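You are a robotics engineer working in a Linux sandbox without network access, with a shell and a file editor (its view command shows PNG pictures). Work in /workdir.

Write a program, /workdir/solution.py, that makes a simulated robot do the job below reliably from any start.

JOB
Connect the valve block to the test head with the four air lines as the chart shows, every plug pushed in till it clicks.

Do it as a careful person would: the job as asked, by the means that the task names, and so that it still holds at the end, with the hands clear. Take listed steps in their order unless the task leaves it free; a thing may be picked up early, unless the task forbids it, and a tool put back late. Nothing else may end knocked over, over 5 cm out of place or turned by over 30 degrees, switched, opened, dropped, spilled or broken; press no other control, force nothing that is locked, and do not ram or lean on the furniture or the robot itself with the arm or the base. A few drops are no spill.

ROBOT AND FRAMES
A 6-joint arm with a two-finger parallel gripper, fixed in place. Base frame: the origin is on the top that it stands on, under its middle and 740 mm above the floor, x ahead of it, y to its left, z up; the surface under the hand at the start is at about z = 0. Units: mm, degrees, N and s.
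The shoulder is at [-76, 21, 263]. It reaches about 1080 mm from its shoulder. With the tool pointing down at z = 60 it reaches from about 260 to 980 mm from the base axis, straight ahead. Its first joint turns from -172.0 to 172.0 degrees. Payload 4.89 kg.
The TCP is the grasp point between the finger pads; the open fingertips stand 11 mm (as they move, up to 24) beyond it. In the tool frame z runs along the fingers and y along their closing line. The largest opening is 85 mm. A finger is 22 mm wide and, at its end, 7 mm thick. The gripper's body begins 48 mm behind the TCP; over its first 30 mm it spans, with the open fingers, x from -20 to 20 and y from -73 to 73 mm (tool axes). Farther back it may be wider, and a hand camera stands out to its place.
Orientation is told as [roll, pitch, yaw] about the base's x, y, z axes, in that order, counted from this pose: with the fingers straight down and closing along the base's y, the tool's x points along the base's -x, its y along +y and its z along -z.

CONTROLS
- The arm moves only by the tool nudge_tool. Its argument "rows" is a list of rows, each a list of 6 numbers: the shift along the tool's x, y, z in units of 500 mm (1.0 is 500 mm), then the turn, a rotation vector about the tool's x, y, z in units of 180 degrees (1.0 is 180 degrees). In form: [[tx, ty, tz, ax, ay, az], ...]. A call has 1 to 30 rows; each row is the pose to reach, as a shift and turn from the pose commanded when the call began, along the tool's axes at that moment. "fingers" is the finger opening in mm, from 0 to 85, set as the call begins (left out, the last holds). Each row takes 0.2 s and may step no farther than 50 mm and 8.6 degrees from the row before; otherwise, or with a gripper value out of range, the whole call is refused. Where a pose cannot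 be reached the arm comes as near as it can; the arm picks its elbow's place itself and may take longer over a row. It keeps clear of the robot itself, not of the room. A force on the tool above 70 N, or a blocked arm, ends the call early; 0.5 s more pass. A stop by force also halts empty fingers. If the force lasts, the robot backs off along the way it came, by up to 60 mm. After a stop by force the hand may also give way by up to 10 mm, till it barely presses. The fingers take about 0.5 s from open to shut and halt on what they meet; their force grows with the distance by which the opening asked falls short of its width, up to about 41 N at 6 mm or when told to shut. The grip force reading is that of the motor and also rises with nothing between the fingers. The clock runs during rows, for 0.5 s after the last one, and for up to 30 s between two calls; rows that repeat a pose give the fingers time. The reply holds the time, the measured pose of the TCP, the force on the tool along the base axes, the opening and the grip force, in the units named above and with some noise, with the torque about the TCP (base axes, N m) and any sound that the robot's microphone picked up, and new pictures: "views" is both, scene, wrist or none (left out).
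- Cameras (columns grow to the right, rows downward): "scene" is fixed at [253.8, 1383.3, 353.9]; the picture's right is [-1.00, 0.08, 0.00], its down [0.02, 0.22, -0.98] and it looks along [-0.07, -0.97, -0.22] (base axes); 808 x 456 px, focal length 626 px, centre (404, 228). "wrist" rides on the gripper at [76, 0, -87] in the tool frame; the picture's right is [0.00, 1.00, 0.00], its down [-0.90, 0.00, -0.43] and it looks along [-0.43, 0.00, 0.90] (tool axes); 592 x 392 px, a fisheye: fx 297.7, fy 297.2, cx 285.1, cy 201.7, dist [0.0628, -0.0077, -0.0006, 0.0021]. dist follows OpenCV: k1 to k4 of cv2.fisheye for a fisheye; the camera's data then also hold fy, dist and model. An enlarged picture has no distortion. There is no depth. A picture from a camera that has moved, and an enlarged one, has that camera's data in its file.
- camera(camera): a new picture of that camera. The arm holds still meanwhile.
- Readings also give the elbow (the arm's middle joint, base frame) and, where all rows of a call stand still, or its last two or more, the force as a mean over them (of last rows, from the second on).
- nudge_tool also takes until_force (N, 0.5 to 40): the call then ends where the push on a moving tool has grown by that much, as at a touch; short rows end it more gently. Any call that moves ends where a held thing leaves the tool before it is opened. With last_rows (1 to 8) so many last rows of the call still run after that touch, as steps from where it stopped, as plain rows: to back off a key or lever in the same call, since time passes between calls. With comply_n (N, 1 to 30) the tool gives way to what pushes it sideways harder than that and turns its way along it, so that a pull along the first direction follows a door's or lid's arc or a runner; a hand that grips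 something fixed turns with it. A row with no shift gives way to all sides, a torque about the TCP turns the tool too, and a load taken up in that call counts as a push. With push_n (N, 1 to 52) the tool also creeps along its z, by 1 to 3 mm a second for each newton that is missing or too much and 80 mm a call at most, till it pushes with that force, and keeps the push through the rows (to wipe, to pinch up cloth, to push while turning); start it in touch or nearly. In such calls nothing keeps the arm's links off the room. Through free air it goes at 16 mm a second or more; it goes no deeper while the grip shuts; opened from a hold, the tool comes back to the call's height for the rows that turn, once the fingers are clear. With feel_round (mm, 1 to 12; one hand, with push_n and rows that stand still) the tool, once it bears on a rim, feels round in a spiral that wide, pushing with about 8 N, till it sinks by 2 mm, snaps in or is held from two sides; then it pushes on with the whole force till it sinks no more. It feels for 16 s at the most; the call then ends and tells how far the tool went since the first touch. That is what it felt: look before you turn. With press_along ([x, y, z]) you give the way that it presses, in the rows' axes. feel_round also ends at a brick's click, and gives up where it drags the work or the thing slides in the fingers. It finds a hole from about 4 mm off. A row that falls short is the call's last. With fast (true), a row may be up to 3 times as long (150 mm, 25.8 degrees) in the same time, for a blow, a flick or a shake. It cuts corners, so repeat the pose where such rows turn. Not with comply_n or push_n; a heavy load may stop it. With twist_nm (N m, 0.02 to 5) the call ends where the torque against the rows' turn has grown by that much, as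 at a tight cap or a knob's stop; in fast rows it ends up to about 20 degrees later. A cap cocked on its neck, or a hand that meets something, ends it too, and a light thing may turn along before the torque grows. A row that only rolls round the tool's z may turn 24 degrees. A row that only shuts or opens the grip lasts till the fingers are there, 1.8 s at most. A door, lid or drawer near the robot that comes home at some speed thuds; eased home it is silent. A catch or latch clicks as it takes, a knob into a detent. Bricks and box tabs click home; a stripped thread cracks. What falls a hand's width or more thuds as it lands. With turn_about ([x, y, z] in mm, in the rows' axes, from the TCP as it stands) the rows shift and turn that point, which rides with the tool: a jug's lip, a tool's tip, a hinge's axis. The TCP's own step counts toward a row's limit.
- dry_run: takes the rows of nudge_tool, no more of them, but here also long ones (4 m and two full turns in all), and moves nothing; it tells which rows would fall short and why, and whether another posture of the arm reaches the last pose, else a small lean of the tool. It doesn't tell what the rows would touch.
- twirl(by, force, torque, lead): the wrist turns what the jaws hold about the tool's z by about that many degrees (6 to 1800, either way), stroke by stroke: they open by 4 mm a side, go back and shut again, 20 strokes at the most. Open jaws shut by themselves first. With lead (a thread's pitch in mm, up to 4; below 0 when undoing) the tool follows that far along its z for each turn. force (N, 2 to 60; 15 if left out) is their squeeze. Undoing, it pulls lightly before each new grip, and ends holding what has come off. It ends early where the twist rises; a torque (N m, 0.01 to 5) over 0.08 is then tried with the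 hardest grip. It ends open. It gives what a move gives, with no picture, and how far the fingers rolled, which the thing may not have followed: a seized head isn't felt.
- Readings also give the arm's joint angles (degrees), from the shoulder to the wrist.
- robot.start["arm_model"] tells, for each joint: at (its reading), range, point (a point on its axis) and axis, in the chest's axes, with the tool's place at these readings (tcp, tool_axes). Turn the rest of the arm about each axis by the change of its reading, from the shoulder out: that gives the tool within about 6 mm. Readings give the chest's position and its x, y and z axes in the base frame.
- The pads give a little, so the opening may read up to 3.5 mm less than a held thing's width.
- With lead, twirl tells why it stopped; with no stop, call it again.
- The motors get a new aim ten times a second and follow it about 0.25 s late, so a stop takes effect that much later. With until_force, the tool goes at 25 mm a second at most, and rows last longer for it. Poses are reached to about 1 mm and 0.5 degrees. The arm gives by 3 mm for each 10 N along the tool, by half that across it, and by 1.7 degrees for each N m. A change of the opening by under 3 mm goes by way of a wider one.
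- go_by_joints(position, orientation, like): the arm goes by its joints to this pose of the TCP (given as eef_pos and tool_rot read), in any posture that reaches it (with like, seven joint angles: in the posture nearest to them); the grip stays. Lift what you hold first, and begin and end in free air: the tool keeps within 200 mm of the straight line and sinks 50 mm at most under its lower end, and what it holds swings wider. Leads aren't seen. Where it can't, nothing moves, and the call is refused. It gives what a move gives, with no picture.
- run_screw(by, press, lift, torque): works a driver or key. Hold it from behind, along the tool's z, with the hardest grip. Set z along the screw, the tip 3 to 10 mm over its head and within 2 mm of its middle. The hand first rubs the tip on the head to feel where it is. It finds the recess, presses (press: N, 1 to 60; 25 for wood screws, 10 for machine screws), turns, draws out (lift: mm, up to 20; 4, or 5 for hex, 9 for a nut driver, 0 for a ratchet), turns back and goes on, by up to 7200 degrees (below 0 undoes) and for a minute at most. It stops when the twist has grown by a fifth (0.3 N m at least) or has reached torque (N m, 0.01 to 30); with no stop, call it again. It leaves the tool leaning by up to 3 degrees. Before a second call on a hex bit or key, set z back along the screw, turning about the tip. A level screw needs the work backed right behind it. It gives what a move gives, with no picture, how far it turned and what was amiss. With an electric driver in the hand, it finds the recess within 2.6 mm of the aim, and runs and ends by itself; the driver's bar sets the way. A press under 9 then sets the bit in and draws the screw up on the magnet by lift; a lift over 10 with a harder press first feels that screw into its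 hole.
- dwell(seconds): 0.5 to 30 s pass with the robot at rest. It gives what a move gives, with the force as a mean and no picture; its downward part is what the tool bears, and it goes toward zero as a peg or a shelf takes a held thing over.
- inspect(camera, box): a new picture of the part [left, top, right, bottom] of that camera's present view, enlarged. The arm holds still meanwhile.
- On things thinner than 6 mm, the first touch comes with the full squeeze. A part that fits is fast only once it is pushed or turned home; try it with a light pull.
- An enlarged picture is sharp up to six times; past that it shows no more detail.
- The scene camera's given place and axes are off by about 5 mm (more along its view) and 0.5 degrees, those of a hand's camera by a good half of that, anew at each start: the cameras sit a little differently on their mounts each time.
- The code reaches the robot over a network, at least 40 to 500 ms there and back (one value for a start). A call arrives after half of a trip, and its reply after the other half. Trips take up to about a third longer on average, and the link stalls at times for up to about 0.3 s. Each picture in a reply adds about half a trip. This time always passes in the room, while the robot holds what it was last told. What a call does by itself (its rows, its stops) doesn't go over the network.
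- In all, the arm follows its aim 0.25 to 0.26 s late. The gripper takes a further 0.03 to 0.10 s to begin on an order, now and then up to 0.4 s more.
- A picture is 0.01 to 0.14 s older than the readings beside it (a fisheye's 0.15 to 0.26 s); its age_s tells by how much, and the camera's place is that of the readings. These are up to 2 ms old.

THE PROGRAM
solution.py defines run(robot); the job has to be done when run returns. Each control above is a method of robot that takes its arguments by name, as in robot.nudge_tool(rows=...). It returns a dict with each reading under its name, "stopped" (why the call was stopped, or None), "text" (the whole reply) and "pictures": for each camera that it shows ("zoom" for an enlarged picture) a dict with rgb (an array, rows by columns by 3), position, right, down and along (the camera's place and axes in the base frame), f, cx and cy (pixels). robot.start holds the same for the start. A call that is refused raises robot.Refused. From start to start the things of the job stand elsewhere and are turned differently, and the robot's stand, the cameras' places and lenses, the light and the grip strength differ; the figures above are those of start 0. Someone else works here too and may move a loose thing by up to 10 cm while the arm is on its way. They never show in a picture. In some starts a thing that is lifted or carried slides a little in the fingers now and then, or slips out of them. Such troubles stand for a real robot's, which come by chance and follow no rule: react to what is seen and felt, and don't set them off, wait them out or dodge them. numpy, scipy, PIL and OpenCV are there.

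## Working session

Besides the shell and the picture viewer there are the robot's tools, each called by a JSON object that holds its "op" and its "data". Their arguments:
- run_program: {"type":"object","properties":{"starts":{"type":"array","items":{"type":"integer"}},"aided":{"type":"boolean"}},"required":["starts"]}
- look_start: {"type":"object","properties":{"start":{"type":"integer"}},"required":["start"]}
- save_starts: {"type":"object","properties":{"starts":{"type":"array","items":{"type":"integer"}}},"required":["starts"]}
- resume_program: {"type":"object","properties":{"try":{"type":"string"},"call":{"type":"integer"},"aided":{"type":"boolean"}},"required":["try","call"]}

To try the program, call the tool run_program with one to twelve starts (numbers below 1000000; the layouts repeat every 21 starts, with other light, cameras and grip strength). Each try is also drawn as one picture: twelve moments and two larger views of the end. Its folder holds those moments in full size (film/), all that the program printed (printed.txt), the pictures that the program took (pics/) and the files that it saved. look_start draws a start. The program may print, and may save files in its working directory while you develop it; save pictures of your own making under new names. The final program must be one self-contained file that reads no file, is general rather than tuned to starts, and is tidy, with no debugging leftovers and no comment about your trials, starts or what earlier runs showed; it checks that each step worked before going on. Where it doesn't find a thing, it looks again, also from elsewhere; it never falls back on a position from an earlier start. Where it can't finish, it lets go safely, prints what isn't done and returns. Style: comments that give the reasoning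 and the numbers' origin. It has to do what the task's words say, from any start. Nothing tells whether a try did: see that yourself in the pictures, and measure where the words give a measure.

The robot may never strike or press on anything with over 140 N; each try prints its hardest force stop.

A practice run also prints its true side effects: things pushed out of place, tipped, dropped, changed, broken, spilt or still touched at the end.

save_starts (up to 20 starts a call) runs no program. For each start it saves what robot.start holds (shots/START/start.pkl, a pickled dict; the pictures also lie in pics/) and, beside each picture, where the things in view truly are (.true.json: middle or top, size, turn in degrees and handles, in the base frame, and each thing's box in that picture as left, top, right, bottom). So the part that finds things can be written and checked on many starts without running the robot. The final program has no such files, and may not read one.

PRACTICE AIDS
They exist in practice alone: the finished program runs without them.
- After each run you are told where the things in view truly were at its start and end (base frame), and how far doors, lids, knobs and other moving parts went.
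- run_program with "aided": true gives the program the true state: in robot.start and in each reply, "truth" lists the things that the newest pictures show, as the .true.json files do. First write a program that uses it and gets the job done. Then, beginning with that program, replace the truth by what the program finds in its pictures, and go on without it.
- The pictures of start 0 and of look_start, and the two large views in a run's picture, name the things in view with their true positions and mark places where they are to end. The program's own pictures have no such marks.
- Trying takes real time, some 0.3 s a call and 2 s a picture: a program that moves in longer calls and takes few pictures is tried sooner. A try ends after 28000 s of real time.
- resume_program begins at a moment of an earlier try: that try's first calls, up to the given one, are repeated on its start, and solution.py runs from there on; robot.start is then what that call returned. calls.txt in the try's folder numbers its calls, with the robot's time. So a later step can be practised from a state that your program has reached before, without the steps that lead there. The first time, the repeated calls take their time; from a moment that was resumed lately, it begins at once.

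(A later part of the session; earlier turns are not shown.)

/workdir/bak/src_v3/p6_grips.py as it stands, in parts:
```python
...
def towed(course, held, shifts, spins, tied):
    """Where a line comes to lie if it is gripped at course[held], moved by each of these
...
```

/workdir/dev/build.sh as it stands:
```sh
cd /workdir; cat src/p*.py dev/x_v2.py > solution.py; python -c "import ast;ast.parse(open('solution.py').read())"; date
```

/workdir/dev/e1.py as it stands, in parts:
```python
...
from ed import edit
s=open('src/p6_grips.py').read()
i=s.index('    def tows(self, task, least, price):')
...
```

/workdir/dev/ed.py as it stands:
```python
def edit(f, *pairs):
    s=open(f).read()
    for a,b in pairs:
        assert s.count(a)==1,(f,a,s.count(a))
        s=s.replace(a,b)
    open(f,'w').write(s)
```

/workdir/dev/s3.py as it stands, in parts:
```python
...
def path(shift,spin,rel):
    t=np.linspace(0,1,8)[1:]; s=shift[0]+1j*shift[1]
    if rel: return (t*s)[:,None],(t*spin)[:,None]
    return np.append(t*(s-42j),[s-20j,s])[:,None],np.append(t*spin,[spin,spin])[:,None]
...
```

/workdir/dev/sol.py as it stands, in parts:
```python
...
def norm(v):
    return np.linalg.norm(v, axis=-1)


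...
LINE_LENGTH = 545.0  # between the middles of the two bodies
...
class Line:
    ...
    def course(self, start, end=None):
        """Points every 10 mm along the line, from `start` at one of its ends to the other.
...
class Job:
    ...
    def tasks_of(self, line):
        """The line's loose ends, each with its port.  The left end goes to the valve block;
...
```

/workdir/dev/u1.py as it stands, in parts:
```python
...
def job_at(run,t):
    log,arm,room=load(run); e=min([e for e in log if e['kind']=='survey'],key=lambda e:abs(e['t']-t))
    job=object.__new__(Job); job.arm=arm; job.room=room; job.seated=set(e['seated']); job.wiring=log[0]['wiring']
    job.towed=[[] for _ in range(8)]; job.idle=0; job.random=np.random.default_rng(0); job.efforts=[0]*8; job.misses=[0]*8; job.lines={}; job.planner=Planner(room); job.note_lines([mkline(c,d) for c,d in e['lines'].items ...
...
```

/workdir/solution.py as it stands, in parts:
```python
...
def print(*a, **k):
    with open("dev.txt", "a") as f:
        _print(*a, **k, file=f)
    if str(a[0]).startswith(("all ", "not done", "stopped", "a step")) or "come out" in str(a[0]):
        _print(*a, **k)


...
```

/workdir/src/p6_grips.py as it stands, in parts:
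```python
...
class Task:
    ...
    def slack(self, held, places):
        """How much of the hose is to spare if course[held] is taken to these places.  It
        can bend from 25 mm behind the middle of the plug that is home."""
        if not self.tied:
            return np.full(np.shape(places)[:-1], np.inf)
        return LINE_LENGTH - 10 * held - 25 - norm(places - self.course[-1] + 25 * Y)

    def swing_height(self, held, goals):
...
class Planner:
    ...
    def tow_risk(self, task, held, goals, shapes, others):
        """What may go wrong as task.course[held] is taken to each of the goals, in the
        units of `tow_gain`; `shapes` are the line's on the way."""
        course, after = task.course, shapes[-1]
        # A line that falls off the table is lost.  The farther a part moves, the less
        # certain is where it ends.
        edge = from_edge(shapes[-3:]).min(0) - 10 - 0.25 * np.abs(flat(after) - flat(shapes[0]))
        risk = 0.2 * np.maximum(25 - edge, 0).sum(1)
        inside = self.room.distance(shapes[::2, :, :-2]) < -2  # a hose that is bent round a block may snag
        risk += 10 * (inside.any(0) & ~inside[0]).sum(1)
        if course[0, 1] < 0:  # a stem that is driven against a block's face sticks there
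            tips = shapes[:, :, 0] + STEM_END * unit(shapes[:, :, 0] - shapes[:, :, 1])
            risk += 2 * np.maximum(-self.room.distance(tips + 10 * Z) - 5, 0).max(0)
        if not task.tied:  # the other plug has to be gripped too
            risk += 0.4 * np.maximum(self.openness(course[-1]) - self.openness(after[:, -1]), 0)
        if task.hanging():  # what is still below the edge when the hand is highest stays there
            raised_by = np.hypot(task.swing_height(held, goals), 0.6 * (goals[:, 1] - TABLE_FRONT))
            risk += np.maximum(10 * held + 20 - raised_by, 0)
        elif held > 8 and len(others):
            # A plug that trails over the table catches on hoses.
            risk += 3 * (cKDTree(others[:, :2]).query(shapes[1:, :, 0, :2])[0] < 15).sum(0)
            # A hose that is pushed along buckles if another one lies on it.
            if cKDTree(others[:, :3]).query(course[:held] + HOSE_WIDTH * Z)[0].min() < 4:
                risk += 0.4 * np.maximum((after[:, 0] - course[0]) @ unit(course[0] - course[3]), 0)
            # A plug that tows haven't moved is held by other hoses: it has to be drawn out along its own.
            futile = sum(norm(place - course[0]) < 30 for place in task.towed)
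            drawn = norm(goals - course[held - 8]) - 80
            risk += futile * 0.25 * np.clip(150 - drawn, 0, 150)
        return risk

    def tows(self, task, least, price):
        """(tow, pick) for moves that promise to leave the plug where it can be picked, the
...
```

View /workdir/dev/a.png

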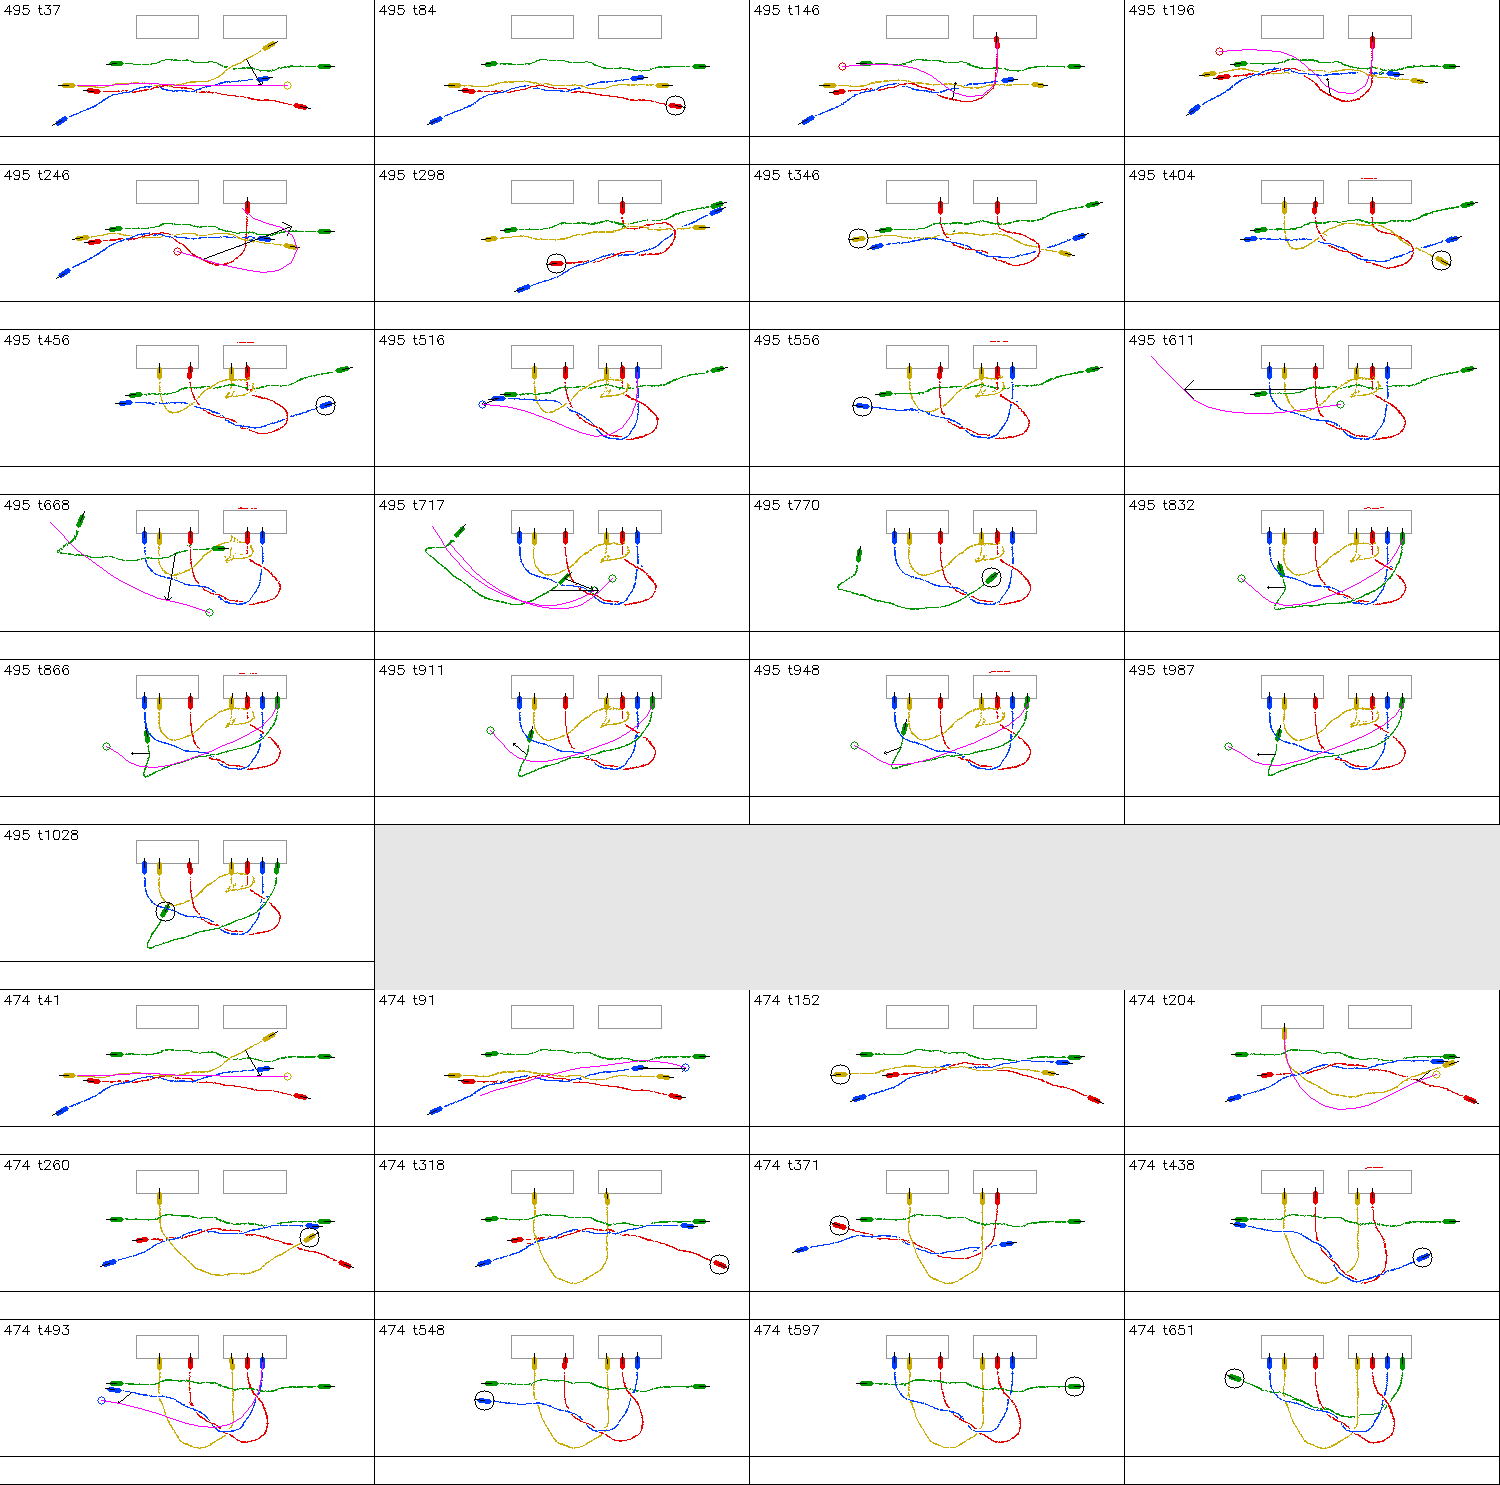

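```bash
cd /workdir; python - <<'EOF'
import sys; sys.path.insert(0,'dev')
from ed import edit
edit('src/p6_grips.py',
('''            risk += np.maximum(10 * held + 20 - raised_by, 0)
        elif held > 8 and len(others):
''','''            return risk + np.maximum(10 * held + 20 - raised_by, 0)
        if held > 8 and len(others):
'''),
('''            # A plug that tows haven't moved is held by other hoses: it has to be drawn out along its own.
            futile = sum(norm(place - course[0]) < 30 for place in task.towed)
            drawn = norm(goals - course[held - 8]) - 80
            risk += futile * 0.25 * np.clip(150 - drawn, 0, 150)
        return risk
''','''        # A plug that tows haven't moved springs back or is held by other hoses: it needs a long pull.
        futile = sum(norm(place - course[0]) < 30 for place in task.towed)
        drawn = norm(goals - course[max(held - 8, 0)]) - 10 * min(held, 8)
        return risk + futile * 0.25 * np.clip(150 - drawn, 0, 150)
'''),
('''        if not self.tied:
            return np.full(np.shape(places)[:-1], np.inf)
        return LINE_LENGTH - 10 * held - 25 - norm(places - self.course[-1] + 25 * Y)
''','''        spare = LINE_LENGTH - 10 * held - 25 - norm(places - self.course[-1] + 25 * Y)
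        return np.where(self.tied, spare, np.inf)
'''))
EOF
sh dev/build.sh; OMP_NUM_THREADS=1 python - <<'EOF'
import sys; sys.path.insert(0,'dev')
from u1 import *
np.set_printoptions(precision=0,suppress=True,linewidth=170)
for run,t,port in (('058_start495',866,2),('058_start495',911,2),('058_start495',196,3)):
  for n in (0,1,2):
    job=job_at(run,t); T=[x for l in job.lines.values() for x in job.tasks_of(l) if x.port==port][0]
    job.towed[port]+= [T.course[0]]*n
    tw,pk=next(job.tows(T)); print(t,n,T.course[0],tw.thing.middle,tw.shift[:2],tw.spin,round(tw.score),tw.after[0])
EOF
```

```text
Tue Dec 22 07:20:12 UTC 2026
866 0 [   7. -101.    7.] [  12. -147.    9.] [-45.   0.] 0 36 [ -99. -128.    7.]
866 1 [   7. -101.    7.] [  12. -147.    9.] [-34. -29.] 0 6 [ -93. -163.    7.]
866 2 [   7. -101.    7.] [  22. -199.   13.] [138. 116.] 60 -15 [ -21. -150.    7.]
911 0 [  30. -100.    7.] [  19. -148.    8.] [-45.   0.] 0 36 [-102. -130.    7.]
911 1 [  30. -100.    7.] [  19. -148.    8.] [-34. -29.] 0 8 [ -96. -166.    7.]
911 2 [  30. -100.    7.] [ 273. -128.   17.] [117.  43.] 30 -7 [  38. -147.    7.]
196 0 [-121. -104.    7.] [ 160. -151.    4.] [-8. 44.] -60 0 [-131.  -36.    7.]
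196 1 [-121. -104.    7.] [ 160. -151.    4.] [235.  86.] 60 -22 [  99. -128.    7.]
196 2 [-121. -104.    7.] [ 160. -151.    4.] [235.  86.] 60 -22 [  99. -128.    7.]
```

```bash
cd /workdir; python - <<'EOF'
import sys; sys.path.insert(0,'dev')
from ed import edit
edit('src/p6_grips.py',
('''        # A plug that tows haven't moved springs back or is held by other hoses: it needs a long pull.
''','''        # A plug that tows haven't moved springs back, or other hoses hold it.  It needs a long
        # pull, and from far off one along its own hose.
'''),
('''        drawn = norm(goals - course[max(held - 8, 0)]) - 10 * min(held, 8)
''','''        drawn = norm(goals - course[held - 8]) - 80 if held > 8 else norm(goals - course[held])
'''))
EOF
sh dev/build.sh; OMP_NUM_THREADS=1 python - <<'EOF'
import sys; sys.path.insert(0,'dev')
from u1 import *
np.set_printoptions(precision=0,suppress=True,linewidth=170)
for run,t,port in (('058_start495',866,2),('058_start495',911,2)):
  for n in (0,1,2):
    job=job_at(run,t); T=[x for l in job.lines.values() for x in job.tasks_of(l) if x.port==port][0]
    job.towed[port]+= [T.course[0]]*n
    tw,pk=next(job.tows(T)); print(t,n,T.course[0],tw.thing.middle,tw.shift[:2],tw.spin,round(tw.score),tw.after[0])
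EOF
cat src/p3*.py src/p4*.py
```

```text
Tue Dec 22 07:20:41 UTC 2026
866 0 [   7. -101.    7.] [  12. -147.    9.] [-45.   0.] 0 36 [ -99. -128.    7.]
866 1 [   7. -101.    7.] [  12. -147.    9.] [-61.  51.] 0 16 [-110.  -71.    7.]
866 2 [   7. -101.    7.] [  12. -147.    9.] [-62. 108.] -30 2 [-122.   -6.    7.]
911 0 [  30. -100.    7.] [  19. -148.    8.] [-45.   0.] 0 36 [-102. -130.    7.]
911 1 [  30. -100.    7.] [  19. -148.    8.] [-61.  51.] 0 16 [-114.  -72.    7.]
911 2 [  30. -100.    7.] [  19. -148.    8.] [-62. 108.] -60 7 [-133.   -4.    7.]


# ---------------------------------------------------------------- the ports

# The hardware, measured from pictures: two blocks side by side, each with four
# ports 40 mm apart and 40 mm above the table; a port is a blue ring.
PORT_X = np.array([0, 40, 80, 120, 230, 270, 310, 350], float)
PORT_Z = 40.0
PORTS = np.array([[x, 0, PORT_Z] for x in PORT_X])
RING_RADIUS, BORE_RADIUS = 7.7, 4.3
COLOURS = ("red", "yellow", "green", "blue")


def balanced(rgb):
    """The picture with its cast taken out: most of any view is grey bench or wall."""
    image = rgb.astype(np.float32)
    flat = image[::4, ::4].reshape(-1, 3) + 1
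    light = flat.sum(1)
    flat = flat[(light > 0.6 * np.percentile(light, 80)) & (flat.max(1) < 250)]
    if len(flat) < 50:
        return image
    cast = np.median(flat / flat.mean(1, keepdims=True), 0)
    return image / np.clip(cast, 0.75, 1.3).astype(np.float32)


def colourfulness(image):
    """For each line colour, how strongly each pixel has it: 0 grey, about 0.5 pure."""
    r, g, b = np.moveaxis(image, -1, 0)
    light = image.max(-1) + 25  # keeps the grain of dark parts from counting
    return {"red": (r - g - 1.0 * np.abs(g - b)) / light,
            "yellow": (np.minimum(g - b, 2.0 * (g - b) - (r - g)) - 2.0 * np.maximum(g - r, 0)) / light,
            "green": np.minimum(g - r, 2.0 * (g - b)) / light,
            "blue": np.minimum(b - r, 2.0 * (b - g)) / light}


def blue_rings(view):
    """Pixels at the middles of blue rings with a dark hole."""
    blue = colourfulness(balanced(view.rgb))["blue"]
    grey = view.rgb.mean(2)
    found = []
    for level in (0.18, 0.28, 0.38):
        labels, _ = ndimage.label(blue > level, np.ones((3, 3)))
        for k, box in enumerate(ndimage.find_objects(labels)):
            ring = labels[box] == k + 1
            disc = ndimage.binary_fill_holes(ring)
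            hole = disc & ~ring
            if hole.sum() < 3 or not 0.04 < hole.sum() / disc.sum() < 0.6 or disc.mean() < 0.5:
                continue
            corner = np.array([box[1].start, box[0].start])
            middle, inner = (np.argwhere(m).mean(0)[::-1] for m in (disc, hole))
            centred = norm(middle - inner) < 0.15 * np.sqrt(disc.sum())
            dark = grey[box][hole].min() < np.median(grey[box][ring])
            if centred and dark and all(norm(corner + middle - f) > 4 for f in found):
                found.append(corner + middle)
    return np.array(found).reshape(-1, 2)


def port_places(bench):
    """The eight ports for bench = (x, y, z of the first port, heading of the row)."""
    return bench[:3] + PORT_X[:, None] * direction(bench[3])


def match_ports(view, rings):
    """The bench whose row of ports explains most of the rings, or None."""
    rings = rings[view.rays(rings)[:, 2] < -0.05]
    points = view.on_plane(rings, PORT_Z)
    best = (0, 0, None)
    for a, b in itertools.permutations(range(len(rings)), 2):
        along = points[b] - points[a]
        if np.cross(along, points[a] - view.pos)[2] <= 0:  # ports are seen from the front
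            continue
        for i, j in itertools.combinations(range(8), 2):
            scale = norm(along) / (PORT_X[j] - PORT_X[i])
            if j - i < 3 or not 0.88 < scale < 1.12:
                continue
            places = points[a] + (PORT_X - PORT_X[i])[:, None] * unit(along) * scale
            miss = norm(view.project(places)[:, None] - rings) * view.pixel_size(places)[:, None]
            hit = miss.min(1) < 3.0
            if (hit.sum(), -miss.min(1)[hit].sum()) > best[:2]:
                guess = np.array([*places[0], heading_of(along)])
                best = (hit.sum(), -miss.min(1)[hit].sum(), (guess, hit, rings[miss.argmin(1)]))
    if best[0] < 6:
        return None
    guess, hit, seen = best[2]

    def misfit(bench):
        pixels = (view.project(port_places(bench)) - seen)[hit]
        return np.append(pixels.ravel(), (bench[2] - PORT_Z) / 20)

    return least_squares(misfit, guess).x


def scan_for_ports(arm, camera, picture, share):
    """The row of ports to about 2 cm, from enlarged parts of a camera's view, each this
    share of its width; None if it isn't there."""
    size = np.array(picture["rgb"].shape[1::-1])
    tiles = itertools.product(np.linspace(0.2, 0.8, 5), np.linspace(0.3, 0.7, 3))
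    for tile in sorted(tiles, key=lambda t: norm(np.array(t) - (0.5, 0.55))):
        view = View(arm.zoom(camera, picture, size * np.array([tile]), 0, share * size))
        bench = match_ports(view, blue_rings(view))
        if bench is not None:
            return bench
    return None


def find_bench(arm, room):
    """The row of ports, roughly.  Hoses can hide it from the fixed camera; then the hand's
    camera looks where that one aims, from its side of the bench and high over the chart."""
    picture = arm.robot.start["pictures"]["scene"]
    bench = scan_for_ports(arm, "scene", picture, 0.38)
    if bench is not None:
        return bench
    fixed = View(picture)
    aim = fixed.on_plane(fixed.centre, 110.0) * (1, 1, 0)
    for ahead, aside in itertools.product((0, -150, 150), (-45, 45, 0)):
        heading = heading_of(fixed.axes[2]) + aside
        target = aim + ahead * direction(heading)
        places = [target - back * direction(heading) + 450 * Z for back in (330, 250, 170)]
        if room.look_from(places, target, (heading, heading - 20, heading + 20)) is not None:
            bench = scan_for_ports(arm, "wrist", arm.picture, 0.45)
            if bench is not None:
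                return bench
    raise Trouble("neither camera finds the ports")


def ring_near(view, place, along, reach=4.0):
    """The pixel at the middle of the port ring within `reach` of `place`, or None."""
    step, half = 0.25, RING_RADIUS + 2.5
    corners = place + (half + reach) * np.array([along + Z, along - Z, Z - along, -along - Z])
    if not view.inside(view.project(corners)).all():
        return None
    image, _, _ = view.patch(place, along, Z, (half + reach,) * 2, step)
    blue = image[..., 2] - image[..., 0]
    grid = np.arange(-half, half + 1e-6, step)
    r = np.hypot(*np.meshgrid(grid, grid))
    model = ((r > BORE_RADIUS) & (r < RING_RADIUS)).astype(np.float32)
    model = cv2.GaussianBlur(model, (0, 0), max(0.9 * view.pixel_size(place), 0.4) / step)
    fit = cv2.matchTemplate(blue, model, cv2.TM_CCOEFF_NORMED)
    j, i = np.unravel_index(fit.argmax(), fit.shape)
    if fit[j, i] < 0.8 or min(i, j) == 0 or max(i, j) == len(fit) - 1:
        return None

    def peak(a, b, c):
        return 0.5 * (a - c) / (a - 2 * b + c)

    right = (i + peak(*fit[j, i - 1:i + 2])) * step - reach
    down = (j + peak(*fit[j - 1:j + 2, i])) * step - reach
    return view.project(place + right * along - down * Z)


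def between_fingers(mount, views):
    """The pixel midway between the open fingers, where their outlines mirror each other.
    They are the only thing that is dark in all the views."""
    step, reach = 0.25, 48
    light = np.max([view.moved(mount.pos, mount.axes).patch(HALF_PAD * X, Y, Z, (70, 16), step)[0].mean(2)
                    for view in views], 0)
    dark = np.clip(2.8 - 4 * light / np.percentile(light, 80), 0, 1).astype(np.float32)
    fit = cv2.matchTemplate(dark, dark[:, ::-1][:, reach:-reach].copy(), cv2.TM_CCOEFF_NORMED)[0]
    return mount.project(HALF_PAD * X + (fit.argmax() - reach) * step / 2 * Y) if fit.max() > 0.8 else None


def fit_bench(bench, views, mount, middle):
    """The bench and the hand camera's mounting error that best explain the rings in these
    views and the pixel `middle` between the fingers; also each ring's misfit in mm."""

    def unpack(x):
        """The bench, the mounting error, and by how much each view's place is misread."""
        return np.insert(x[:3], 2, PORT_Z), x[3:9], x[9:].reshape(-1, 3)

    def misfit(x):
        bench, error, shifts = unpack(x)
        pixels = [view.corrected(error).project(port_places(bench) + shift) for view, shift in zip(views, shifts)]
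        off = [(pixels[j][k] - pixel) * size for j, k, pixel, size in seen]
        aside = 0 if middle is None else (mount.corrected(error).project(HALF_PAD * X) - middle)[0]
        # A ring is good to 0.2 mm and a view's place to 0.5; the mount is off by about 3 mm and 0.3 degrees.
        return np.concatenate(off + [0.2 * x[9:] / 0.5, 0.2 * error[:3] / 3.0, 0.2 * error[3:] / 0.3, [0.5 * aside]])

    x = np.concatenate([np.delete(bench, 2), np.zeros(6 + 3 * len(views))])
    for reach in (8.0, 3.0):
        (bench, error, _), seen = unpack(x), []
        for (j, view), (k, place) in itertools.product(enumerate(views), enumerate(port_places(bench))):
            pixel = ring_near(view.corrected(error), place, direction(bench[3]), reach)
            if pixel is not None:
                seen.append((j, k, pixel, view.pixel_size(place)))
        if len(seen) < 4:
            raise Trouble("the hand's camera doesn't see the ports")
        x = least_squares(misfit, x, loss="soft_l1", f_scale=0.3).x
    return *unpack(x)[:2], norm(misfit(x)[:2 * len(seen)].reshape(-1, 2))


def use_bench(arm, bench):
    arm.set_frame(bench[:3] * (1, 1, 0), turn(Z, bench[3]))


def measure_bench(arm, room, bench):
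    """Set up the bench frame; return close views of the ports' labels.

    The ports are seen from several sides, which also shows how the hand's camera
    sits on its mount."""
    use_bench(arm, bench)
    middle = np.array([175, 0, PORT_Z])
    for place in ((175, -340, 290), (175, -300, 380), (100, -380, 250)):
        view = room.look_from(room.around(np.array(place)), middle, (90, 70, 110))
        if view is None:
            continue
        ends = view.project([(-70, -30, 0), (420, -30, 0), (-70, 30, 80), (420, 30, 80)])
        close = arm.raw_view(arm.zoom("wrist", arm.picture, ends, 0, 100))
        bench = match_ports(close, blue_rings(close))
        if bench is not None:
            break
    else:
        raise Trouble("the hand's camera doesn't find the ports")
    use_bench(arm, bench)
    room.margin = 25.0
    views, labels = [arm.raw_view(arm.picture)], []
    for place, heading, labelled in (
            ((330, -230, 210), 125, None), ((290, -210, 180), 90, 290), ((190, -130, 270), 90, None),
            ((60, -210, 180), 90, 60), ((20, -230, 210), 60, None),
            ((230, -280, 200), 90, 290), ((120, -280, 200), 90, 60)):
        view = room.look_from(room.around(np.array(place), 80), middle, (heading, heading - 15, heading + 15))
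        if view is None:
            continue
        views.append(arm.raw_view(arm.picture))
        if labelled is not None:
            block = view.project([(labelled - 90, 0, 25), (labelled + 90, 0, 80)])
            labels.append(arm.raw_view(arm.zoom("wrist", arm.picture, block, 0, 50)))
        if len(views) >= 6 and len(labels) >= 2:
            bench, error, misses = fit_bench(bench, views + labels, arm.mount, between_fingers(arm.mount, views))
            if (misses < 0.6).sum() >= 24:
                use_bench(arm, bench)
                arm.camera_error, room.margin = error, 15.0
                return [arm.rectified(view) for view in labels]
    raise Trouble("the pictures of the ports don't agree")


# ---------------------------------------------------------------- the chart

def bars_in(view):
    """For each colour the ends (left, right as seen upright) of its bar on the chart:
    a straight band with a dark box at either end."""
    image = balanced(view.rgb)
    grey, bars = image.mean(2), {}
    for colour, strength in colourfulness(image).items():
        labels, _ = ndimage.label(strength > 0.17)
        for k, box in enumerate(ndimage.find_objects(labels)):
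            pixels = np.argwhere(labels[box] == k + 1)[:, ::-1] + (box[1].start, box[0].start)
            if len(pixels) < 150:
                continue
            middle = pixels.mean(0)
            variance, axes = np.linalg.eigh(np.cov((pixels - middle).T))
            width, length = np.sqrt(12 * variance)
            along = axes[:, 1] * np.sign(axes[:, 1] @ view.axes[:2] @ np.cross(view.axes[2], Z))
            ends = middle + 0.5 * length * np.array([-along, along])
            beyond = middle + 0.52 * length * np.array([-along, along])
            side = np.array([-along[1], along[0]]) * 1.1 * width
            paper = sample(grey, middle + 0.4 * length * along + np.array([side, -side])).min()
            filled = len(pixels) / (width * length)
            if 8 < length / width < 30 and filled > 0.85 and sample(grey, beyond).max() < 0.65 * paper:
                bars[colour] = ends
    return bars


# The chart's print, measured from pictures: bars 226 mm long and 52 mm apart on a
# board that leans back to 62 degrees, a number left of each bar and a word right of it.
BAR_LENGTH, ROW_PITCH, LOWEST_ROW, CHART_SLOPE = 226.0, 52.0, 36.0, 62.0
CHART_BOX = np.array([[-195, 237, -15, 305, -220, 0]], float)
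LABEL_Z = 62.0  # of the labels over the ports


def place_chart(view, bars):
    """The chart's origin and axes (right, up, out) and its colours from the bottom up;
    None if the bars don't make a chart."""
    order = sorted(bars, key=lambda colour: view.rays(bars[colour].mean(0))[2])
    seen = np.array([bars[colour] for colour in order])
    model = np.array([[(side * BAR_LENGTH / 2, LOWEST_ROW + row * ROW_PITCH, 0) for side in (-1, 1)]
                      for row in range(4)])

    def frame(x):
        return np.array([x[0], x[1], 0]), turn(Z, x[2]) @ turn(X, x[3])

    def misfit(x):
        origin, axes = frame(x)
        return np.append(view.project(origin + model @ axes.T) - seen, x[3] - CHART_SLOPE)

    left, right = view.on_plane(seen[0], 35.0)
    fit = least_squares(misfit, [*(left + right)[:2] / 2, heading_of(right - left), CHART_SLOPE])
    origin, axes = frame(fit.x)
    return (origin, axes, order) if np.abs(fit.fun[:-1]).max() * view.pixel_size(origin) < 6 else None


def likeness(chart_view, middle, axes, half_width, label_views, port):
    """How well the print at `middle` on the chart matches the label over this port."""
    best = -1.0
    place = np.array([PORT_X[port], 0, LABEL_Z])
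    for view in label_views:
        if view.inside(view.project(place), 25):
            label = view.patch(place, X, Z, (18.5, 8.5), 0.4)[0].min(2)
            for scale in np.arange(2.2, 3.1, 0.1):  # the chart's print is so much larger
                half = (min(half_width / scale, 16.4), 5.6)
                print_ = chart_view.patch(middle, axes[:, 0], axes[:, 1], np.multiply(half, scale), 0.4 * scale)
                best = max(best, cv2.matchTemplate(label, print_[0].min(2), cv2.TM_CCOEFF_NORMED).max())
    return best


def match_chart(view, chart, label_views):
    """For each colour its two ports (valve, head), or None if the reading is in doubt.
    The chart is compared with the blocks' own labels, which are in the same type."""
    origin, axes, order = chart
    ports = []
    for x, half_width, block in ((-137.5, 21, range(4)), (159.0, 41, range(4, 8))):
        score = np.array([[likeness(view, origin + axes @ (x, LOWEST_ROW + row * ROW_PITCH, 0), axes,
                                    half_width, label_views, port) for port in block] for row in range(4)])
        rows, picks = linear_sum_assignment(-score)
        # A line may hang over one label; three clear matches settle the fourth.
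        if np.sum((score[rows, picks] > 0.8) & (score.argmax(1) == picks)) < 3:
            return None
        ports.append([block[k] for k in picks])
    return dict(zip(order, zip(*ports)))


def read_chart(arm, room, label_views):
    """The chart stands left of the blocks and behind them; it is looked for there
    first, then farther round."""
    for place, target in (((-40, -200, 330), (-220, 160, 130)), ((-80, -240, 380), (-260, 140, 130)),
                          ((0, -240, 380), (-100, 200, 130)), ((100, -240, 400), (150, 250, 130))):
        heading = heading_of(np.subtract(target, place))
        wide = room.look_from(room.around(np.array(place)), target, (heading, heading - 15, heading + 15))
        bars = {} if wide is None else bars_in(wide)
        if len(bars) < 4:
            continue
        ends = np.concatenate(list(bars.values()))
        view = arm.view(arm.zoom("wrist", arm.picture, ends, 0.55 * np.ptp(ends[:, 0]), 50))
        bars = bars_in(view)
        chart = place_chart(view, bars) if len(bars) == 4 else None
        wiring = None if chart is None else match_chart(view, chart, label_views)
        if wiring is not None:
            room.chart = (chart[0], chart[1], CHART_BOX)
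            return wiring
    raise Trouble("the chart can't be read")
```

{"op": "run_program", "data": {"starts": [443,444,445,446,447,448,452,454,455,456,458,459]}}

```text
start 443: the program ran to its end; ended at 621 s after 318 calls; force stops 0; side effects: none; picture: runs/059_start443/film.png
truly, at the start (base frame, mm): blue air line middle [399.0, 326.0, 5.0]; blue air plug middle [662.0, 244.0, 7.0], turned -110.0 degrees; blue air plug middle [128.0, 369.0, 7.0], turned 88.0 degrees; yellow air line middle [512.0, 342.0, 4.0]; yellow air plug middle [784.0, 372.0, 7.0], turned -78.0 degrees; yellow air plug middle [241.0, 380.0, 8.0], turned 130.0 degrees; green air line middle [303.0, 256.0, 4.0]; green air plug middle [580.0, 243.0, 7.0], turned 84.0 degrees; green air plug middle [27.0, 267.0, 7.0], turned 86.0 degrees; red air line middle [491.0, 420.0, 4.0]; red air plug middle [767.0, 438.0, 7.0], turned 91.0 degrees; red air plug middle [214.0, 412.0, 7.0], turned -91.0 degrees; air line chart middle [801.0, 39.0, 133.0], turned -156.0 degrees
truly, at the end (base frame, mm): blue air line middle [402.0, 368.0, 24.0]; blue air plug middle [574.0, 246.0, 40.0], turned -177.0 degrees; blue air plug middle [265.0, 246.0, 40.0], turned 178.0 degrees; yellow air line middle [417.0, 381.0, 23.0]; yellow air plug middle [535.0, 246.0, 40.0], turned -179.0 degrees; yellow air plug middle [345.0, 246.0, 40.0], turned -2.0 degrees; green air line middle [366.0, 376.0, 20.0]; green air plug middle [495.0, 247.0, 40.0], turned 165.0 degrees; green air plug middle [225.0, 246.0, 40.0], turned -6.0 degrees; red air line middle [393.0, 388.0, 25.0]; red air plug middle [455.0, 246.0, 40.0], turned -16.0 degrees; red air plug middle [305.0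, 246.0, 40.0], turned 0.0 degrees
all four lines are connected as the chart shows

start 444: the program ran to its end; ended at 632 s after 343 calls; force stops 0; side effects: none; picture: runs/059_start444/film.png
truly, at the start (base frame, mm): blue air line middle [444.0, -397.0, 4.0]; blue air plug middle [676.0, -548.0, 7.0], turned -128.0 degrees; blue air plug middle [215.0, -242.0, 7.0], turned -117.0 degrees; yellow air line middle [370.0, -245.0, 4.0]; yellow air plug middle [565.0, -441.0, 7.0], turned -127.0 degrees; yellow air plug middle [174.0, -49.0, 7.0], turned 43.0 degrees; green air line middle [283.0, -422.0, 4.0]; green air plug middle [488.0, -608.0, 7.0], turned 39.0 degrees; green air plug middle [80.0, -235.0, 7.0], turned 44.0 degrees; red air line middle [376.0, -356.0, 5.0]; red air plug middle [566.0, -556.0, 7.0], turned 44.0 degrees; red air plug middle [196.0, -145.0, 7.0], turned -142.0 degrees
truly, at the end (base frame, mm): blue air line middle [378.0, -350.0, 18.0]; blue air plug middle [404.0, -550.0, 40.0], turned 139.0 degrees; blue air plug middle [184.0, -332.0, 40.0], turned -39.0 degrees; yellow air line middle [398.0, -351.0, 20.0]; yellow air plug middle [375.0, -523.0, 40.0], turned 144.0 degrees; yellow air plug middle [241.0, -388.0, 40.0], turned -39.0 degrees; green air line middle [347.0, -313.0, 33.0]; green air plug middle [347.0, -494.0, 40.0], turned 137.0 degrees; green air plug middle [156.0, -304.0, 40.0], turned 134.0 degrees; red air line middle [358.0, -307.0, 21.0]; red air plug middle [320.0, -466.0, 40.0], turned 139.0 degrees; red air plug middle [212.0, -360.0, 40.0], turned -43.0 degrees
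all four lines are connected as the chart shows

start 445: the program ran to its end; ended at 666 s after 300 calls; force stops 0; side effects: none; picture: runs/059_start445/film.png
truly, at the start (base frame, mm): blue air line middle [610.0, 316.0, 6.0]; blue air plug middle [880.0, 376.0, 7.0], turned -80.0 degrees; blue air plug middle [337.0, 272.0, 8.0], turned -157.0 degrees; yellow air line middle [415.0, 360.0, 4.0]; yellow air plug middle [689.0, 369.0, 7.0], turned 77.0 degrees; yellow air plug middle [139.0, 368.0, 7.0], turned 86.0 degrees; green air line middle [488.0, 220.0, 4.0]; green air plug middle [763.0, 198.0, 7.0], turned 76.0 degrees; green air plug middle [212.0, 243.0, 7.0], turned 82.0 degrees; red air line middle [569.0, 364.0, 5.0]; red air plug middle [838.0, 304.0, 7.0], turned 73.0 degrees; red air plug middle [295.0, 399.0, 7.0], turned -97.0 degrees
truly, at the end (base frame, mm): blue air line middle [522.0, 318.0, 24.0]; blue air plug middle [675.0, 197.0, 40.0], turned 157.0 degrees; blue air plug middle [365.0, 196.0, 40.0], turned -178.0 degrees; yellow air line middle [508.0, 327.0, 24.0]; yellow air plug middle [635.0, 196.0, 40.0], turned -172.0 degrees; yellow air plug middle [445.0, 196.0, 40.0], turned 0.0 degrees; green air line middle [466.0, 328.0, 21.0]; green air plug middle [595.0, 196.0, 40.0], turned 180.0 degrees; green air plug middle [325.0, 196.0, 40.0], turned -180.0 degrees; red air line middle [477.0, 334.0, 24.0]; red air plug middle [555.0, 196.0, 40.0], turned -3.0 degrees; red air plug middle [405.0, 196.0, 40.0], turned 1.0 degrees
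all four lines are connected as the chart shows

start 446: the program ran to its end; ended at 792 s after 370 calls; force stops 0; side effects: none; picture: runs/059_start446/film.png
truly, at the start (base frame, mm): blue air line middle [414.0, 246.0, 4.0]; blue air plug middle [690.0, 266.0, 7.0], turned 91.0 degrees; blue air plug middle [138.0, 226.0, 7.0], turned 93.0 degrees; yellow air line middle [427.0, 338.0, 4.0]; yellow air plug middle [685.0, 411.0, 7.0], turned 118.0 degrees; yellow air plug middle [152.0, 324.0, 7.0], turned 89.0 degrees; green air line middle [574.0, 301.0, 4.0]; green air plug middle [851.0, 289.0, 7.0], turned 83.0 degrees; green air plug middle [298.0, 318.0, 7.0], turned -95.0 degrees; red air line middle [495.0, 340.0, 5.0]; red air plug middle [770.0, 324.0, 7.0], turned -93.0 degrees; red air plug middle [219.0, 356.0, 7.0], turned 89.0 degrees
truly, at the end (base frame, mm): blue air line middle [531.0, 307.0, 21.0]; blue air plug middle [675.0, 196.0, 40.0], turned 180.0 degrees; blue air plug middle [365.0, 196.0, 40.0], turned -179.0 degrees; yellow air line middle [516.0, 328.0, 22.0]; yellow air plug middle [635.0, 196.0, 40.0], turned -141.0 degrees; yellow air plug middle [445.0, 196.0, 40.0], turned 10.0 degrees; green air line middle [473.0, 326.0, 28.0]; green air plug middle [595.0, 196.0, 40.0], turned 0.0 degrees; green air plug middle [325.0, 196.0, 40.0], turned 1.0 degrees; red air line middle [470.0, 336.0, 19.0]; red air plug middle [555.0, 196.0, 39.0], turned -142.0 degrees; red air plug middle [405.0, 196.0, 40.0], turned -1.0 degrees
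all four lines are connected as the chart shows

start 447: the program ran to its end; ended at 888 s after 415 calls; force stops 0; side effects: none; picture: runs/059_start447/film.png
truly, at the start (base frame, mm): blue air line middle [353.0, -385.0, 36.0]; blue air plug middle [198.0, -572.0, 96.0], turned -66.0 degrees; blue air plug middle [402.0, -125.0, 7.0], turned 174.0 degrees; yellow air line middle [496.0, -506.0, 4.0]; yellow air plug middle [511.0, -782.0, 7.0], turned -169.0 degrees; yellow air plug middle [481.0, -230.0, 7.0], turned 1.0 degrees; green air line middle [320.0, -395.0, 4.0]; green air plug middle [350.0, -670.0, 7.0], turned -4.0 degrees; green air plug middle [291.0, -120.0, 7.0], turned 2.0 degrees; red air line middle [376.0, -513.0, 4.0]; red air plug middle [424.0, -785.0, 7.0], turned 4.0 degrees; red air plug middle [329.0, -241.0, 7.0], turned -168.0 degrees
truly, at the end (base frame, mm): blue air line middle [421.0, -416.0, 20.0]; blue air plug middle [296.0, -575.0, 39.0], turned -73.0 degrees; blue air plug middle [296.0, -265.0, 40.0], turned -94.0 degrees; yellow air line middle [432.0, -417.0, 22.0]; yellow air plug middle [296.0, -535.0, 40.0], turned -122.0 degrees; yellow air plug middle [296.0, -345.0, 40.0], turned -81.0 degrees; green air line middle [421.0, -372.0, 22.0]; green air plug middle [296.0, -495.0, 40.0], turned -90.0 degrees; green air plug middle [296.0, -225.0, 40.0], turned -91.0 degrees; red air line middle [436.0, -383.0, 25.0]; red air plug middle [296.0, -455.0, 40.0], turned 82.0 degrees; red air plug middle [296.0, -305.0, 40.0], turned 97.0 degrees
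all four lines are connected as the chart shows

start 448: the program ran to its end; ended at 557 s after 275 calls; force stops 0; side effects: none; picture: runs/059_start448/film.png
truly, at the start (base frame, mm): blue air line middle [685.0, 280.0, 5.0]; blue air plug middle [961.0, 262.0, 7.0], turned -93.0 degrees; blue air plug middle [410.0, 291.0, 7.0], turned 91.0 degrees; yellow air line middle [551.0, 400.0, 4.0]; yellow air plug middle [827.0, 416.0, 7.0], turned -79.0 degrees; yellow air plug middle [275.0, 384.0, 7.0], turned 91.0 degrees; green air line middle [657.0, 276.0, 4.0]; green air plug middle [928.0, 331.0, 7.0], turned -77.0 degrees; green air plug middle [384.0, 231.0, 7.0], turned 89.0 degrees; red air line middle [656.0, 351.0, 4.0]; red air plug middle [931.0, 378.0, 7.0], turned 93.0 degrees; red air plug middle [381.0, 324.0, 7.0], turned -84.0 degrees
truly, at the end (base frame, mm): blue air line middle [564.0, 320.0, 19.0]; blue air plug middle [725.0, 196.0, 40.0], turned -178.0 degrees; blue air plug middle [415.0, 196.0, 40.0], turned 175.0 degrees; yellow air line middle [571.0, 332.0, 22.0]; yellow air plug middle [685.0, 196.0, 40.0], turned -37.0 degrees; yellow air plug middle [495.0, 196.0, 40.0], turned 2.0 degrees; green air line middle [529.0, 320.0, 23.0]; green air plug middle [645.0, 196.0, 40.0], turned 178.0 degrees; green air plug middle [375.0, 196.0, 39.0], turned -11.0 degrees; red air line middle [524.0, 337.0, 23.0]; red air plug middle [605.0, 196.0, 40.0], turned -2.0 degrees; red air plug middle [455.0, 196.0, 40.0], turned 0.0 degrees
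all four lines are connected as the chart shows

start 452: the program ran to its end; ended at 473 s after 268 calls; force stops 0; side effects: none; picture: runs/059_start452/film.png
truly, at the start (base frame, mm): blue air line middle [472.0, 314.0, 4.0]; blue air plug middle [748.0, 307.0, 7.0], turned 85.0 degrees; blue air plug middle [195.0, 322.0, 7.0], turned 87.0 degrees; yellow air line middle [345.0, 448.0, 4.0]; yellow air plug middle [622.0, 448.0, 7.0], turned -82.0 degrees; yellow air plug middle [69.0, 449.0, 7.0], turned 88.0 degrees; green air line middle [449.0, 262.0, 4.0]; green air plug middle [724.0, 239.0, 7.0], turned 77.0 degrees; green air plug middle [173.0, 287.0, 7.0], turned 82.0 degrees; red air line middle [454.0, 421.0, 4.0]; red air plug middle [730.0, 426.0, 7.0], turned 88.0 degrees; red air plug middle [177.0, 417.0, 7.0], turned -88.0 degrees; air line chart middle [790.0, -5.0, 133.0], turned -147.0 degrees
truly, at the end (base frame, mm): blue air line middle [412.0, 370.0, 20.0]; blue air plug middle [575.0, 246.0, 40.0], turned -178.0 degrees; blue air plug middle [265.0, 246.0, 40.0], turned 179.0 degrees; yellow air line middle [430.0, 384.0, 21.0]; yellow air plug middle [535.0, 246.0, 40.0], turned -54.0 degrees; yellow air plug middle [345.0, 247.0, 40.0], turned 14.0 degrees; green air line middle [392.0, 354.0, 22.0]; green air plug middle [495.0, 246.0, 40.0], turned -98.0 degrees; green air plug middle [225.0, 247.0, 40.0], turned 0.0 degrees; red air line middle [375.0, 387.0, 24.0]; red air plug middle [455.0, 247.0, 40.0], turned -1.0 degrees; red air plug middle [305.0, 246.0, 40.0], turned 0.0 degrees
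all four lines are connected as the chart shows

start 454: the program ran to its end; ended at 476 s after 254 calls; force stops 0; side effects: none; picture: runs/059_start454/film.png
truly, at the start (base frame, mm): blue air line middle [621.0, 353.0, 4.0]; blue air plug middle [896.0, 371.0, 7.0], turned 91.0 degrees; blue air plug middle [345.0, 335.0, 7.0], turned 92.0 degrees; yellow air line middle [410.0, 396.0, 4.0]; yellow air plug middle [686.0, 412.0, 7.0], turned -79.0 degrees; yellow air plug middle [134.0, 381.0, 7.0], turned 91.0 degrees; green air line middle [523.0, 312.0, 4.0]; green air plug middle [799.0, 329.0, 7.0], turned 85.0 degrees; green air plug middle [247.0, 296.0, 7.0], turned 90.0 degrees; red air line middle [579.0, 429.0, 4.0]; red air plug middle [855.0, 446.0, 7.0], turned 91.0 degrees; red air plug middle [303.0, 412.0, 7.0], turned -86.0 degrees
truly, at the end (base frame, mm): blue air line middle [510.0, 369.0, 19.0]; blue air plug middle [674.0, 246.0, 40.0], turned -176.0 degrees; blue air plug middle [365.0, 246.0, 40.0], turned 6.0 degrees; yellow air line middle [509.0, 378.0, 22.0]; yellow air plug middle [635.0, 246.0, 40.0], turned -166.0 degrees; yellow air plug middle [445.0, 246.0, 40.0], turned 1.0 degrees; green air line middle [467.0, 376.0, 20.0]; green air plug middle [595.0, 246.0, 40.0], turned 176.0 degrees; green air plug middle [325.0, 246.0, 40.0], turned -180.0 degrees; red air line middle [473.0, 387.0, 21.0]; red air plug middle [555.0, 246.0, 40.0], turned -150.0 degrees; red air plug middle [405.0, 246.0, 40.0], turned 0.0 degrees
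all four lines are connected as the chart shows

start 455: the program ran to its end; ended at 459 s after 258 calls; force stops 0; side effects: none; picture: runs/059_start455/film.png
truly, at the start (base frame, mm): blue air line middle [315.0, -526.0, 4.0]; blue air plug middle [270.0, -799.0, 7.0], turned 173.0 degrees; blue air plug middle [395.0, -263.0, 7.0], turned 155.0 degrees; yellow air line middle [494.0, -396.0, 4.0]; yellow air plug middle [495.0, -672.0, 7.0], turned -172.0 degrees; yellow air plug middle [494.0, -119.0, 7.0], turned -2.0 degrees; green air line middle [370.0, -526.0, 5.0]; green air plug middle [388.0, -802.0, 7.0], turned -179.0 degrees; green air plug middle [314.0, -258.0, 8.0], turned 36.0 degrees; red air line middle [439.0, -491.0, 4.0]; red air plug middle [448.0, -767.0, 7.0], turned -1.0 degrees; red air plug middle [430.0, -214.0, 7.0], turned -177.0 degrees; air line chart middle [44.0, -855.0, 133.0], turned 114.0 degrees
truly, at the end (base frame, mm): blue air line middle [420.0, -465.0, 20.0]; blue air plug middle [296.0, -625.0, 40.0], turned 126.0 degrees; blue air plug middle [296.0, -315.0, 40.0], turned 91.0 degrees; yellow air line middle [431.0, -466.0, 21.0]; yellow air plug middle [296.0, -585.0, 40.0], turned 118.0 degrees; yellow air plug middle [296.0, -395.0, 40.0], turned -88.0 degrees; green air line middle [423.0, -424.0, 22.0]; green air plug middle [297.0, -545.0, 39.0], turned 81.0 degrees; green air plug middle [296.0, -275.0, 40.0], turned -91.0 degrees; red air line middle [437.0, -425.0, 24.0]; red air plug middle [296.0, -505.0, 40.0], turned -91.0 degrees; red air plug middle [296.0, -355.0, 40.0], turned -89.0 degrees
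all four lines are connected as the chart shows

start 456: the program ran to its end; ended at 490 s after 295 calls; force stops 0; side effects: none; picture: runs/059_start456/film.png
truly, at the start (base frame, mm): blue air line middle [145.0, 357.0, 4.0]; blue air plug middle [338.0, 556.0, 7.0], turned 133.0 degrees; blue air plug middle [-47.0, 159.0, 7.0], turned 134.0 degrees; yellow air line middle [56.0, 520.0, 4.0]; yellow air plug middle [245.0, 722.0, 7.0], turned -36.0 degrees; yellow air plug middle [-134.0, 319.0, 7.0], turned 135.0 degrees; green air line middle [167.0, 442.0, 4.0]; green air plug middle [370.0, 630.0, 7.0], turned 125.0 degrees; green air plug middle [-36.0, 254.0, 7.0], turned 130.0 degrees; red air line middle [87.0, 494.0, 4.0]; red air plug middle [277.0, 695.0, 7.0], turned 134.0 degrees; red air plug middle [-104.0, 294.0, 7.0], turned -43.0 degrees
truly, at the end (base frame, mm): blue air line middle [69.0, 451.0, 21.0]; blue air plug middle [268.0, 474.0, 40.0], turned -137.0 degrees; blue air plug middle [49.0, 256.0, 40.0], turned 12.0 degrees; yellow air line middle [56.0, 446.0, 22.0]; yellow air plug middle [240.0, 446.0, 40.0], turned -128.0 degrees; yellow air plug middle [105.0, 312.0, 40.0], turned 45.0 degrees; green air line middle [24.0, 415.0, 20.0]; green air plug middle [212.0, 417.0, 40.0], turned -135.0 degrees; green air plug middle [21.0, 227.0, 40.0], turned -139.0 degrees; red air line middle [26.0, 431.0, 24.0]; red air plug middle [184.0, 389.0, 40.0], turned 54.0 degrees; red air plug middle [77.0, 283.0, 40.0], turned 46.0 degrees
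all four lines are connected as the chart shows

start 458: the program ran to its end; ended at 698 s after 351 calls; force stops 0; side effects: none; picture: runs/059_start458/film.png
truly, at the start (base frame, mm): blue air line middle [520.0, 344.0, 4.0]; blue air plug middle [795.0, 338.0, 7.0], turned 93.0 degrees; blue air plug middle [246.0, 337.0, 7.0], turned 96.0 degrees; yellow air line middle [676.0, 357.0, 27.0]; yellow air plug middle [925.0, 444.0, 7.0], turned -86.0 degrees; yellow air plug middle [496.0, 176.0, 74.0], turned -162.0 degrees; green air line middle [515.0, 282.0, 4.0]; green air plug middle [791.0, 271.0, 7.0], turned 80.0 degrees; green air plug middle [239.0, 293.0, 7.0], turned 84.0 degrees; red air line middle [468.0, 307.0, 35.0]; red air plug middle [370.0, 243.0, 13.0], turned 130.0 degrees; red air plug middle [300.0, 403.0, 8.0], turned -110.0 degrees
truly, at the end (base frame, mm): blue air line middle [507.0, 367.0, 18.0]; blue air plug middle [675.0, 246.0, 40.0], turned -177.0 degrees; blue air plug middle [365.0, 246.0, 40.0], turned 2.0 degrees; yellow air line middle [507.0, 377.0, 24.0]; yellow air plug middle [635.0, 246.0, 40.0], turned -40.0 degrees; yellow air plug middle [445.0, 247.0, 40.0], turned 0.0 degrees; green air line middle [459.0, 376.0, 20.0]; green air plug middle [595.0, 247.0, 40.0], turned 162.0 degrees; green air plug middle [325.0, 247.0, 40.0], turned -171.0 degrees; red air line middle [480.0, 386.0, 22.0]; red air plug middle [555.0, 246.0, 40.0], turned 2.0 degrees; red air plug middle [405.0, 246.0, 40.0], turned -3.0 degrees
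all four lines are connected as the chart shows

start 459: the program ran to its end; ended at 608 s after 322 calls; force stops 0; side effects: none; picture: runs/059_start459/film.png
truly, at the start (base frame, mm): blue air line middle [450.0, 235.0, 4.0]; blue air plug middle [721.0, 192.0, 7.0], turned 83.0 degrees; blue air plug middle [178.0, 280.0, 7.0], turned 84.0 degrees; yellow air line middle [579.0, 258.0, 10.0]; yellow air plug middle [846.0, 327.0, 7.0], turned -79.0 degrees; yellow air plug middle [308.0, 204.0, 7.0], turned 97.0 degrees; green air line middle [581.0, 290.0, 4.0]; green air plug middle [850.0, 237.0, 7.0], turned 84.0 degrees; green air plug middle [314.0, 360.0, 7.0], turned 74.0 degrees; red air line middle [405.0, 329.0, 6.0]; red air plug middle [675.0, 274.0, 7.0], turned -106.0 degrees; red air plug middle [133.0, 380.0, 8.0], turned 96.0 degrees; air line chart middle [847.0, -47.0, 133.0], turned -158.0 degrees
truly, at the end (base frame, mm): blue air line middle [459.0, 320.0, 19.0]; blue air plug middle [625.0, 197.0, 39.0], turned -174.0 degrees; blue air plug middle [315.0, 196.0, 40.0], turned 3.0 degrees; yellow air line middle [464.0, 330.0, 22.0]; yellow air plug middle [585.0, 196.0, 40.0], turned -3.0 degrees; yellow air plug middle [395.0, 197.0, 40.0], turned 2.0 degrees; green air line middle [427.0, 325.0, 21.0]; green air plug middle [545.0, 196.0, 40.0], turned -178.0 degrees; green air plug middle [275.0, 196.0, 40.0], turned 1.0 degrees; red air line middle [436.0, 336.0, 23.0]; red air plug middle [505.0, 196.0, 40.0], turned 175.0 degrees; red air plug middle [355.0, 196.0, 40.0], turned -178.0 degrees
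all four lines are connected as the chart shows
```

```bash
cd /workdir; rm -rf bak/src_v11; cp -r src bak/src_v11; ls runs | tail -3; grep -c " tow " runs/059_*/dev.txt | tr '\n' ' '; echo; grep -h "leant\|come out\|given up\|thud" runs/059_*/dev.txt | head; OMP_NUM_THREADS=1 python dev/show.py 059_start447 059_start446
```

```text
059_start456
059_start458
059_start459
runs/059_start443/dev.txt:4 runs/059_start444/dev.txt:5 runs/059_start445/dev.txt:4 runs/059_start446/dev.txt:6 runs/059_start447/dev.txt:6 runs/059_start448/dev.txt:2 runs/059_start452/dev.txt:1 runs/059_start454/dev.txt:1 runs/059_start455/dev.txt:1 runs/059_start456/dev.txt:2 runs/059_start458/dev.txt:2 runs/059_start459/dev.txt:4 
```

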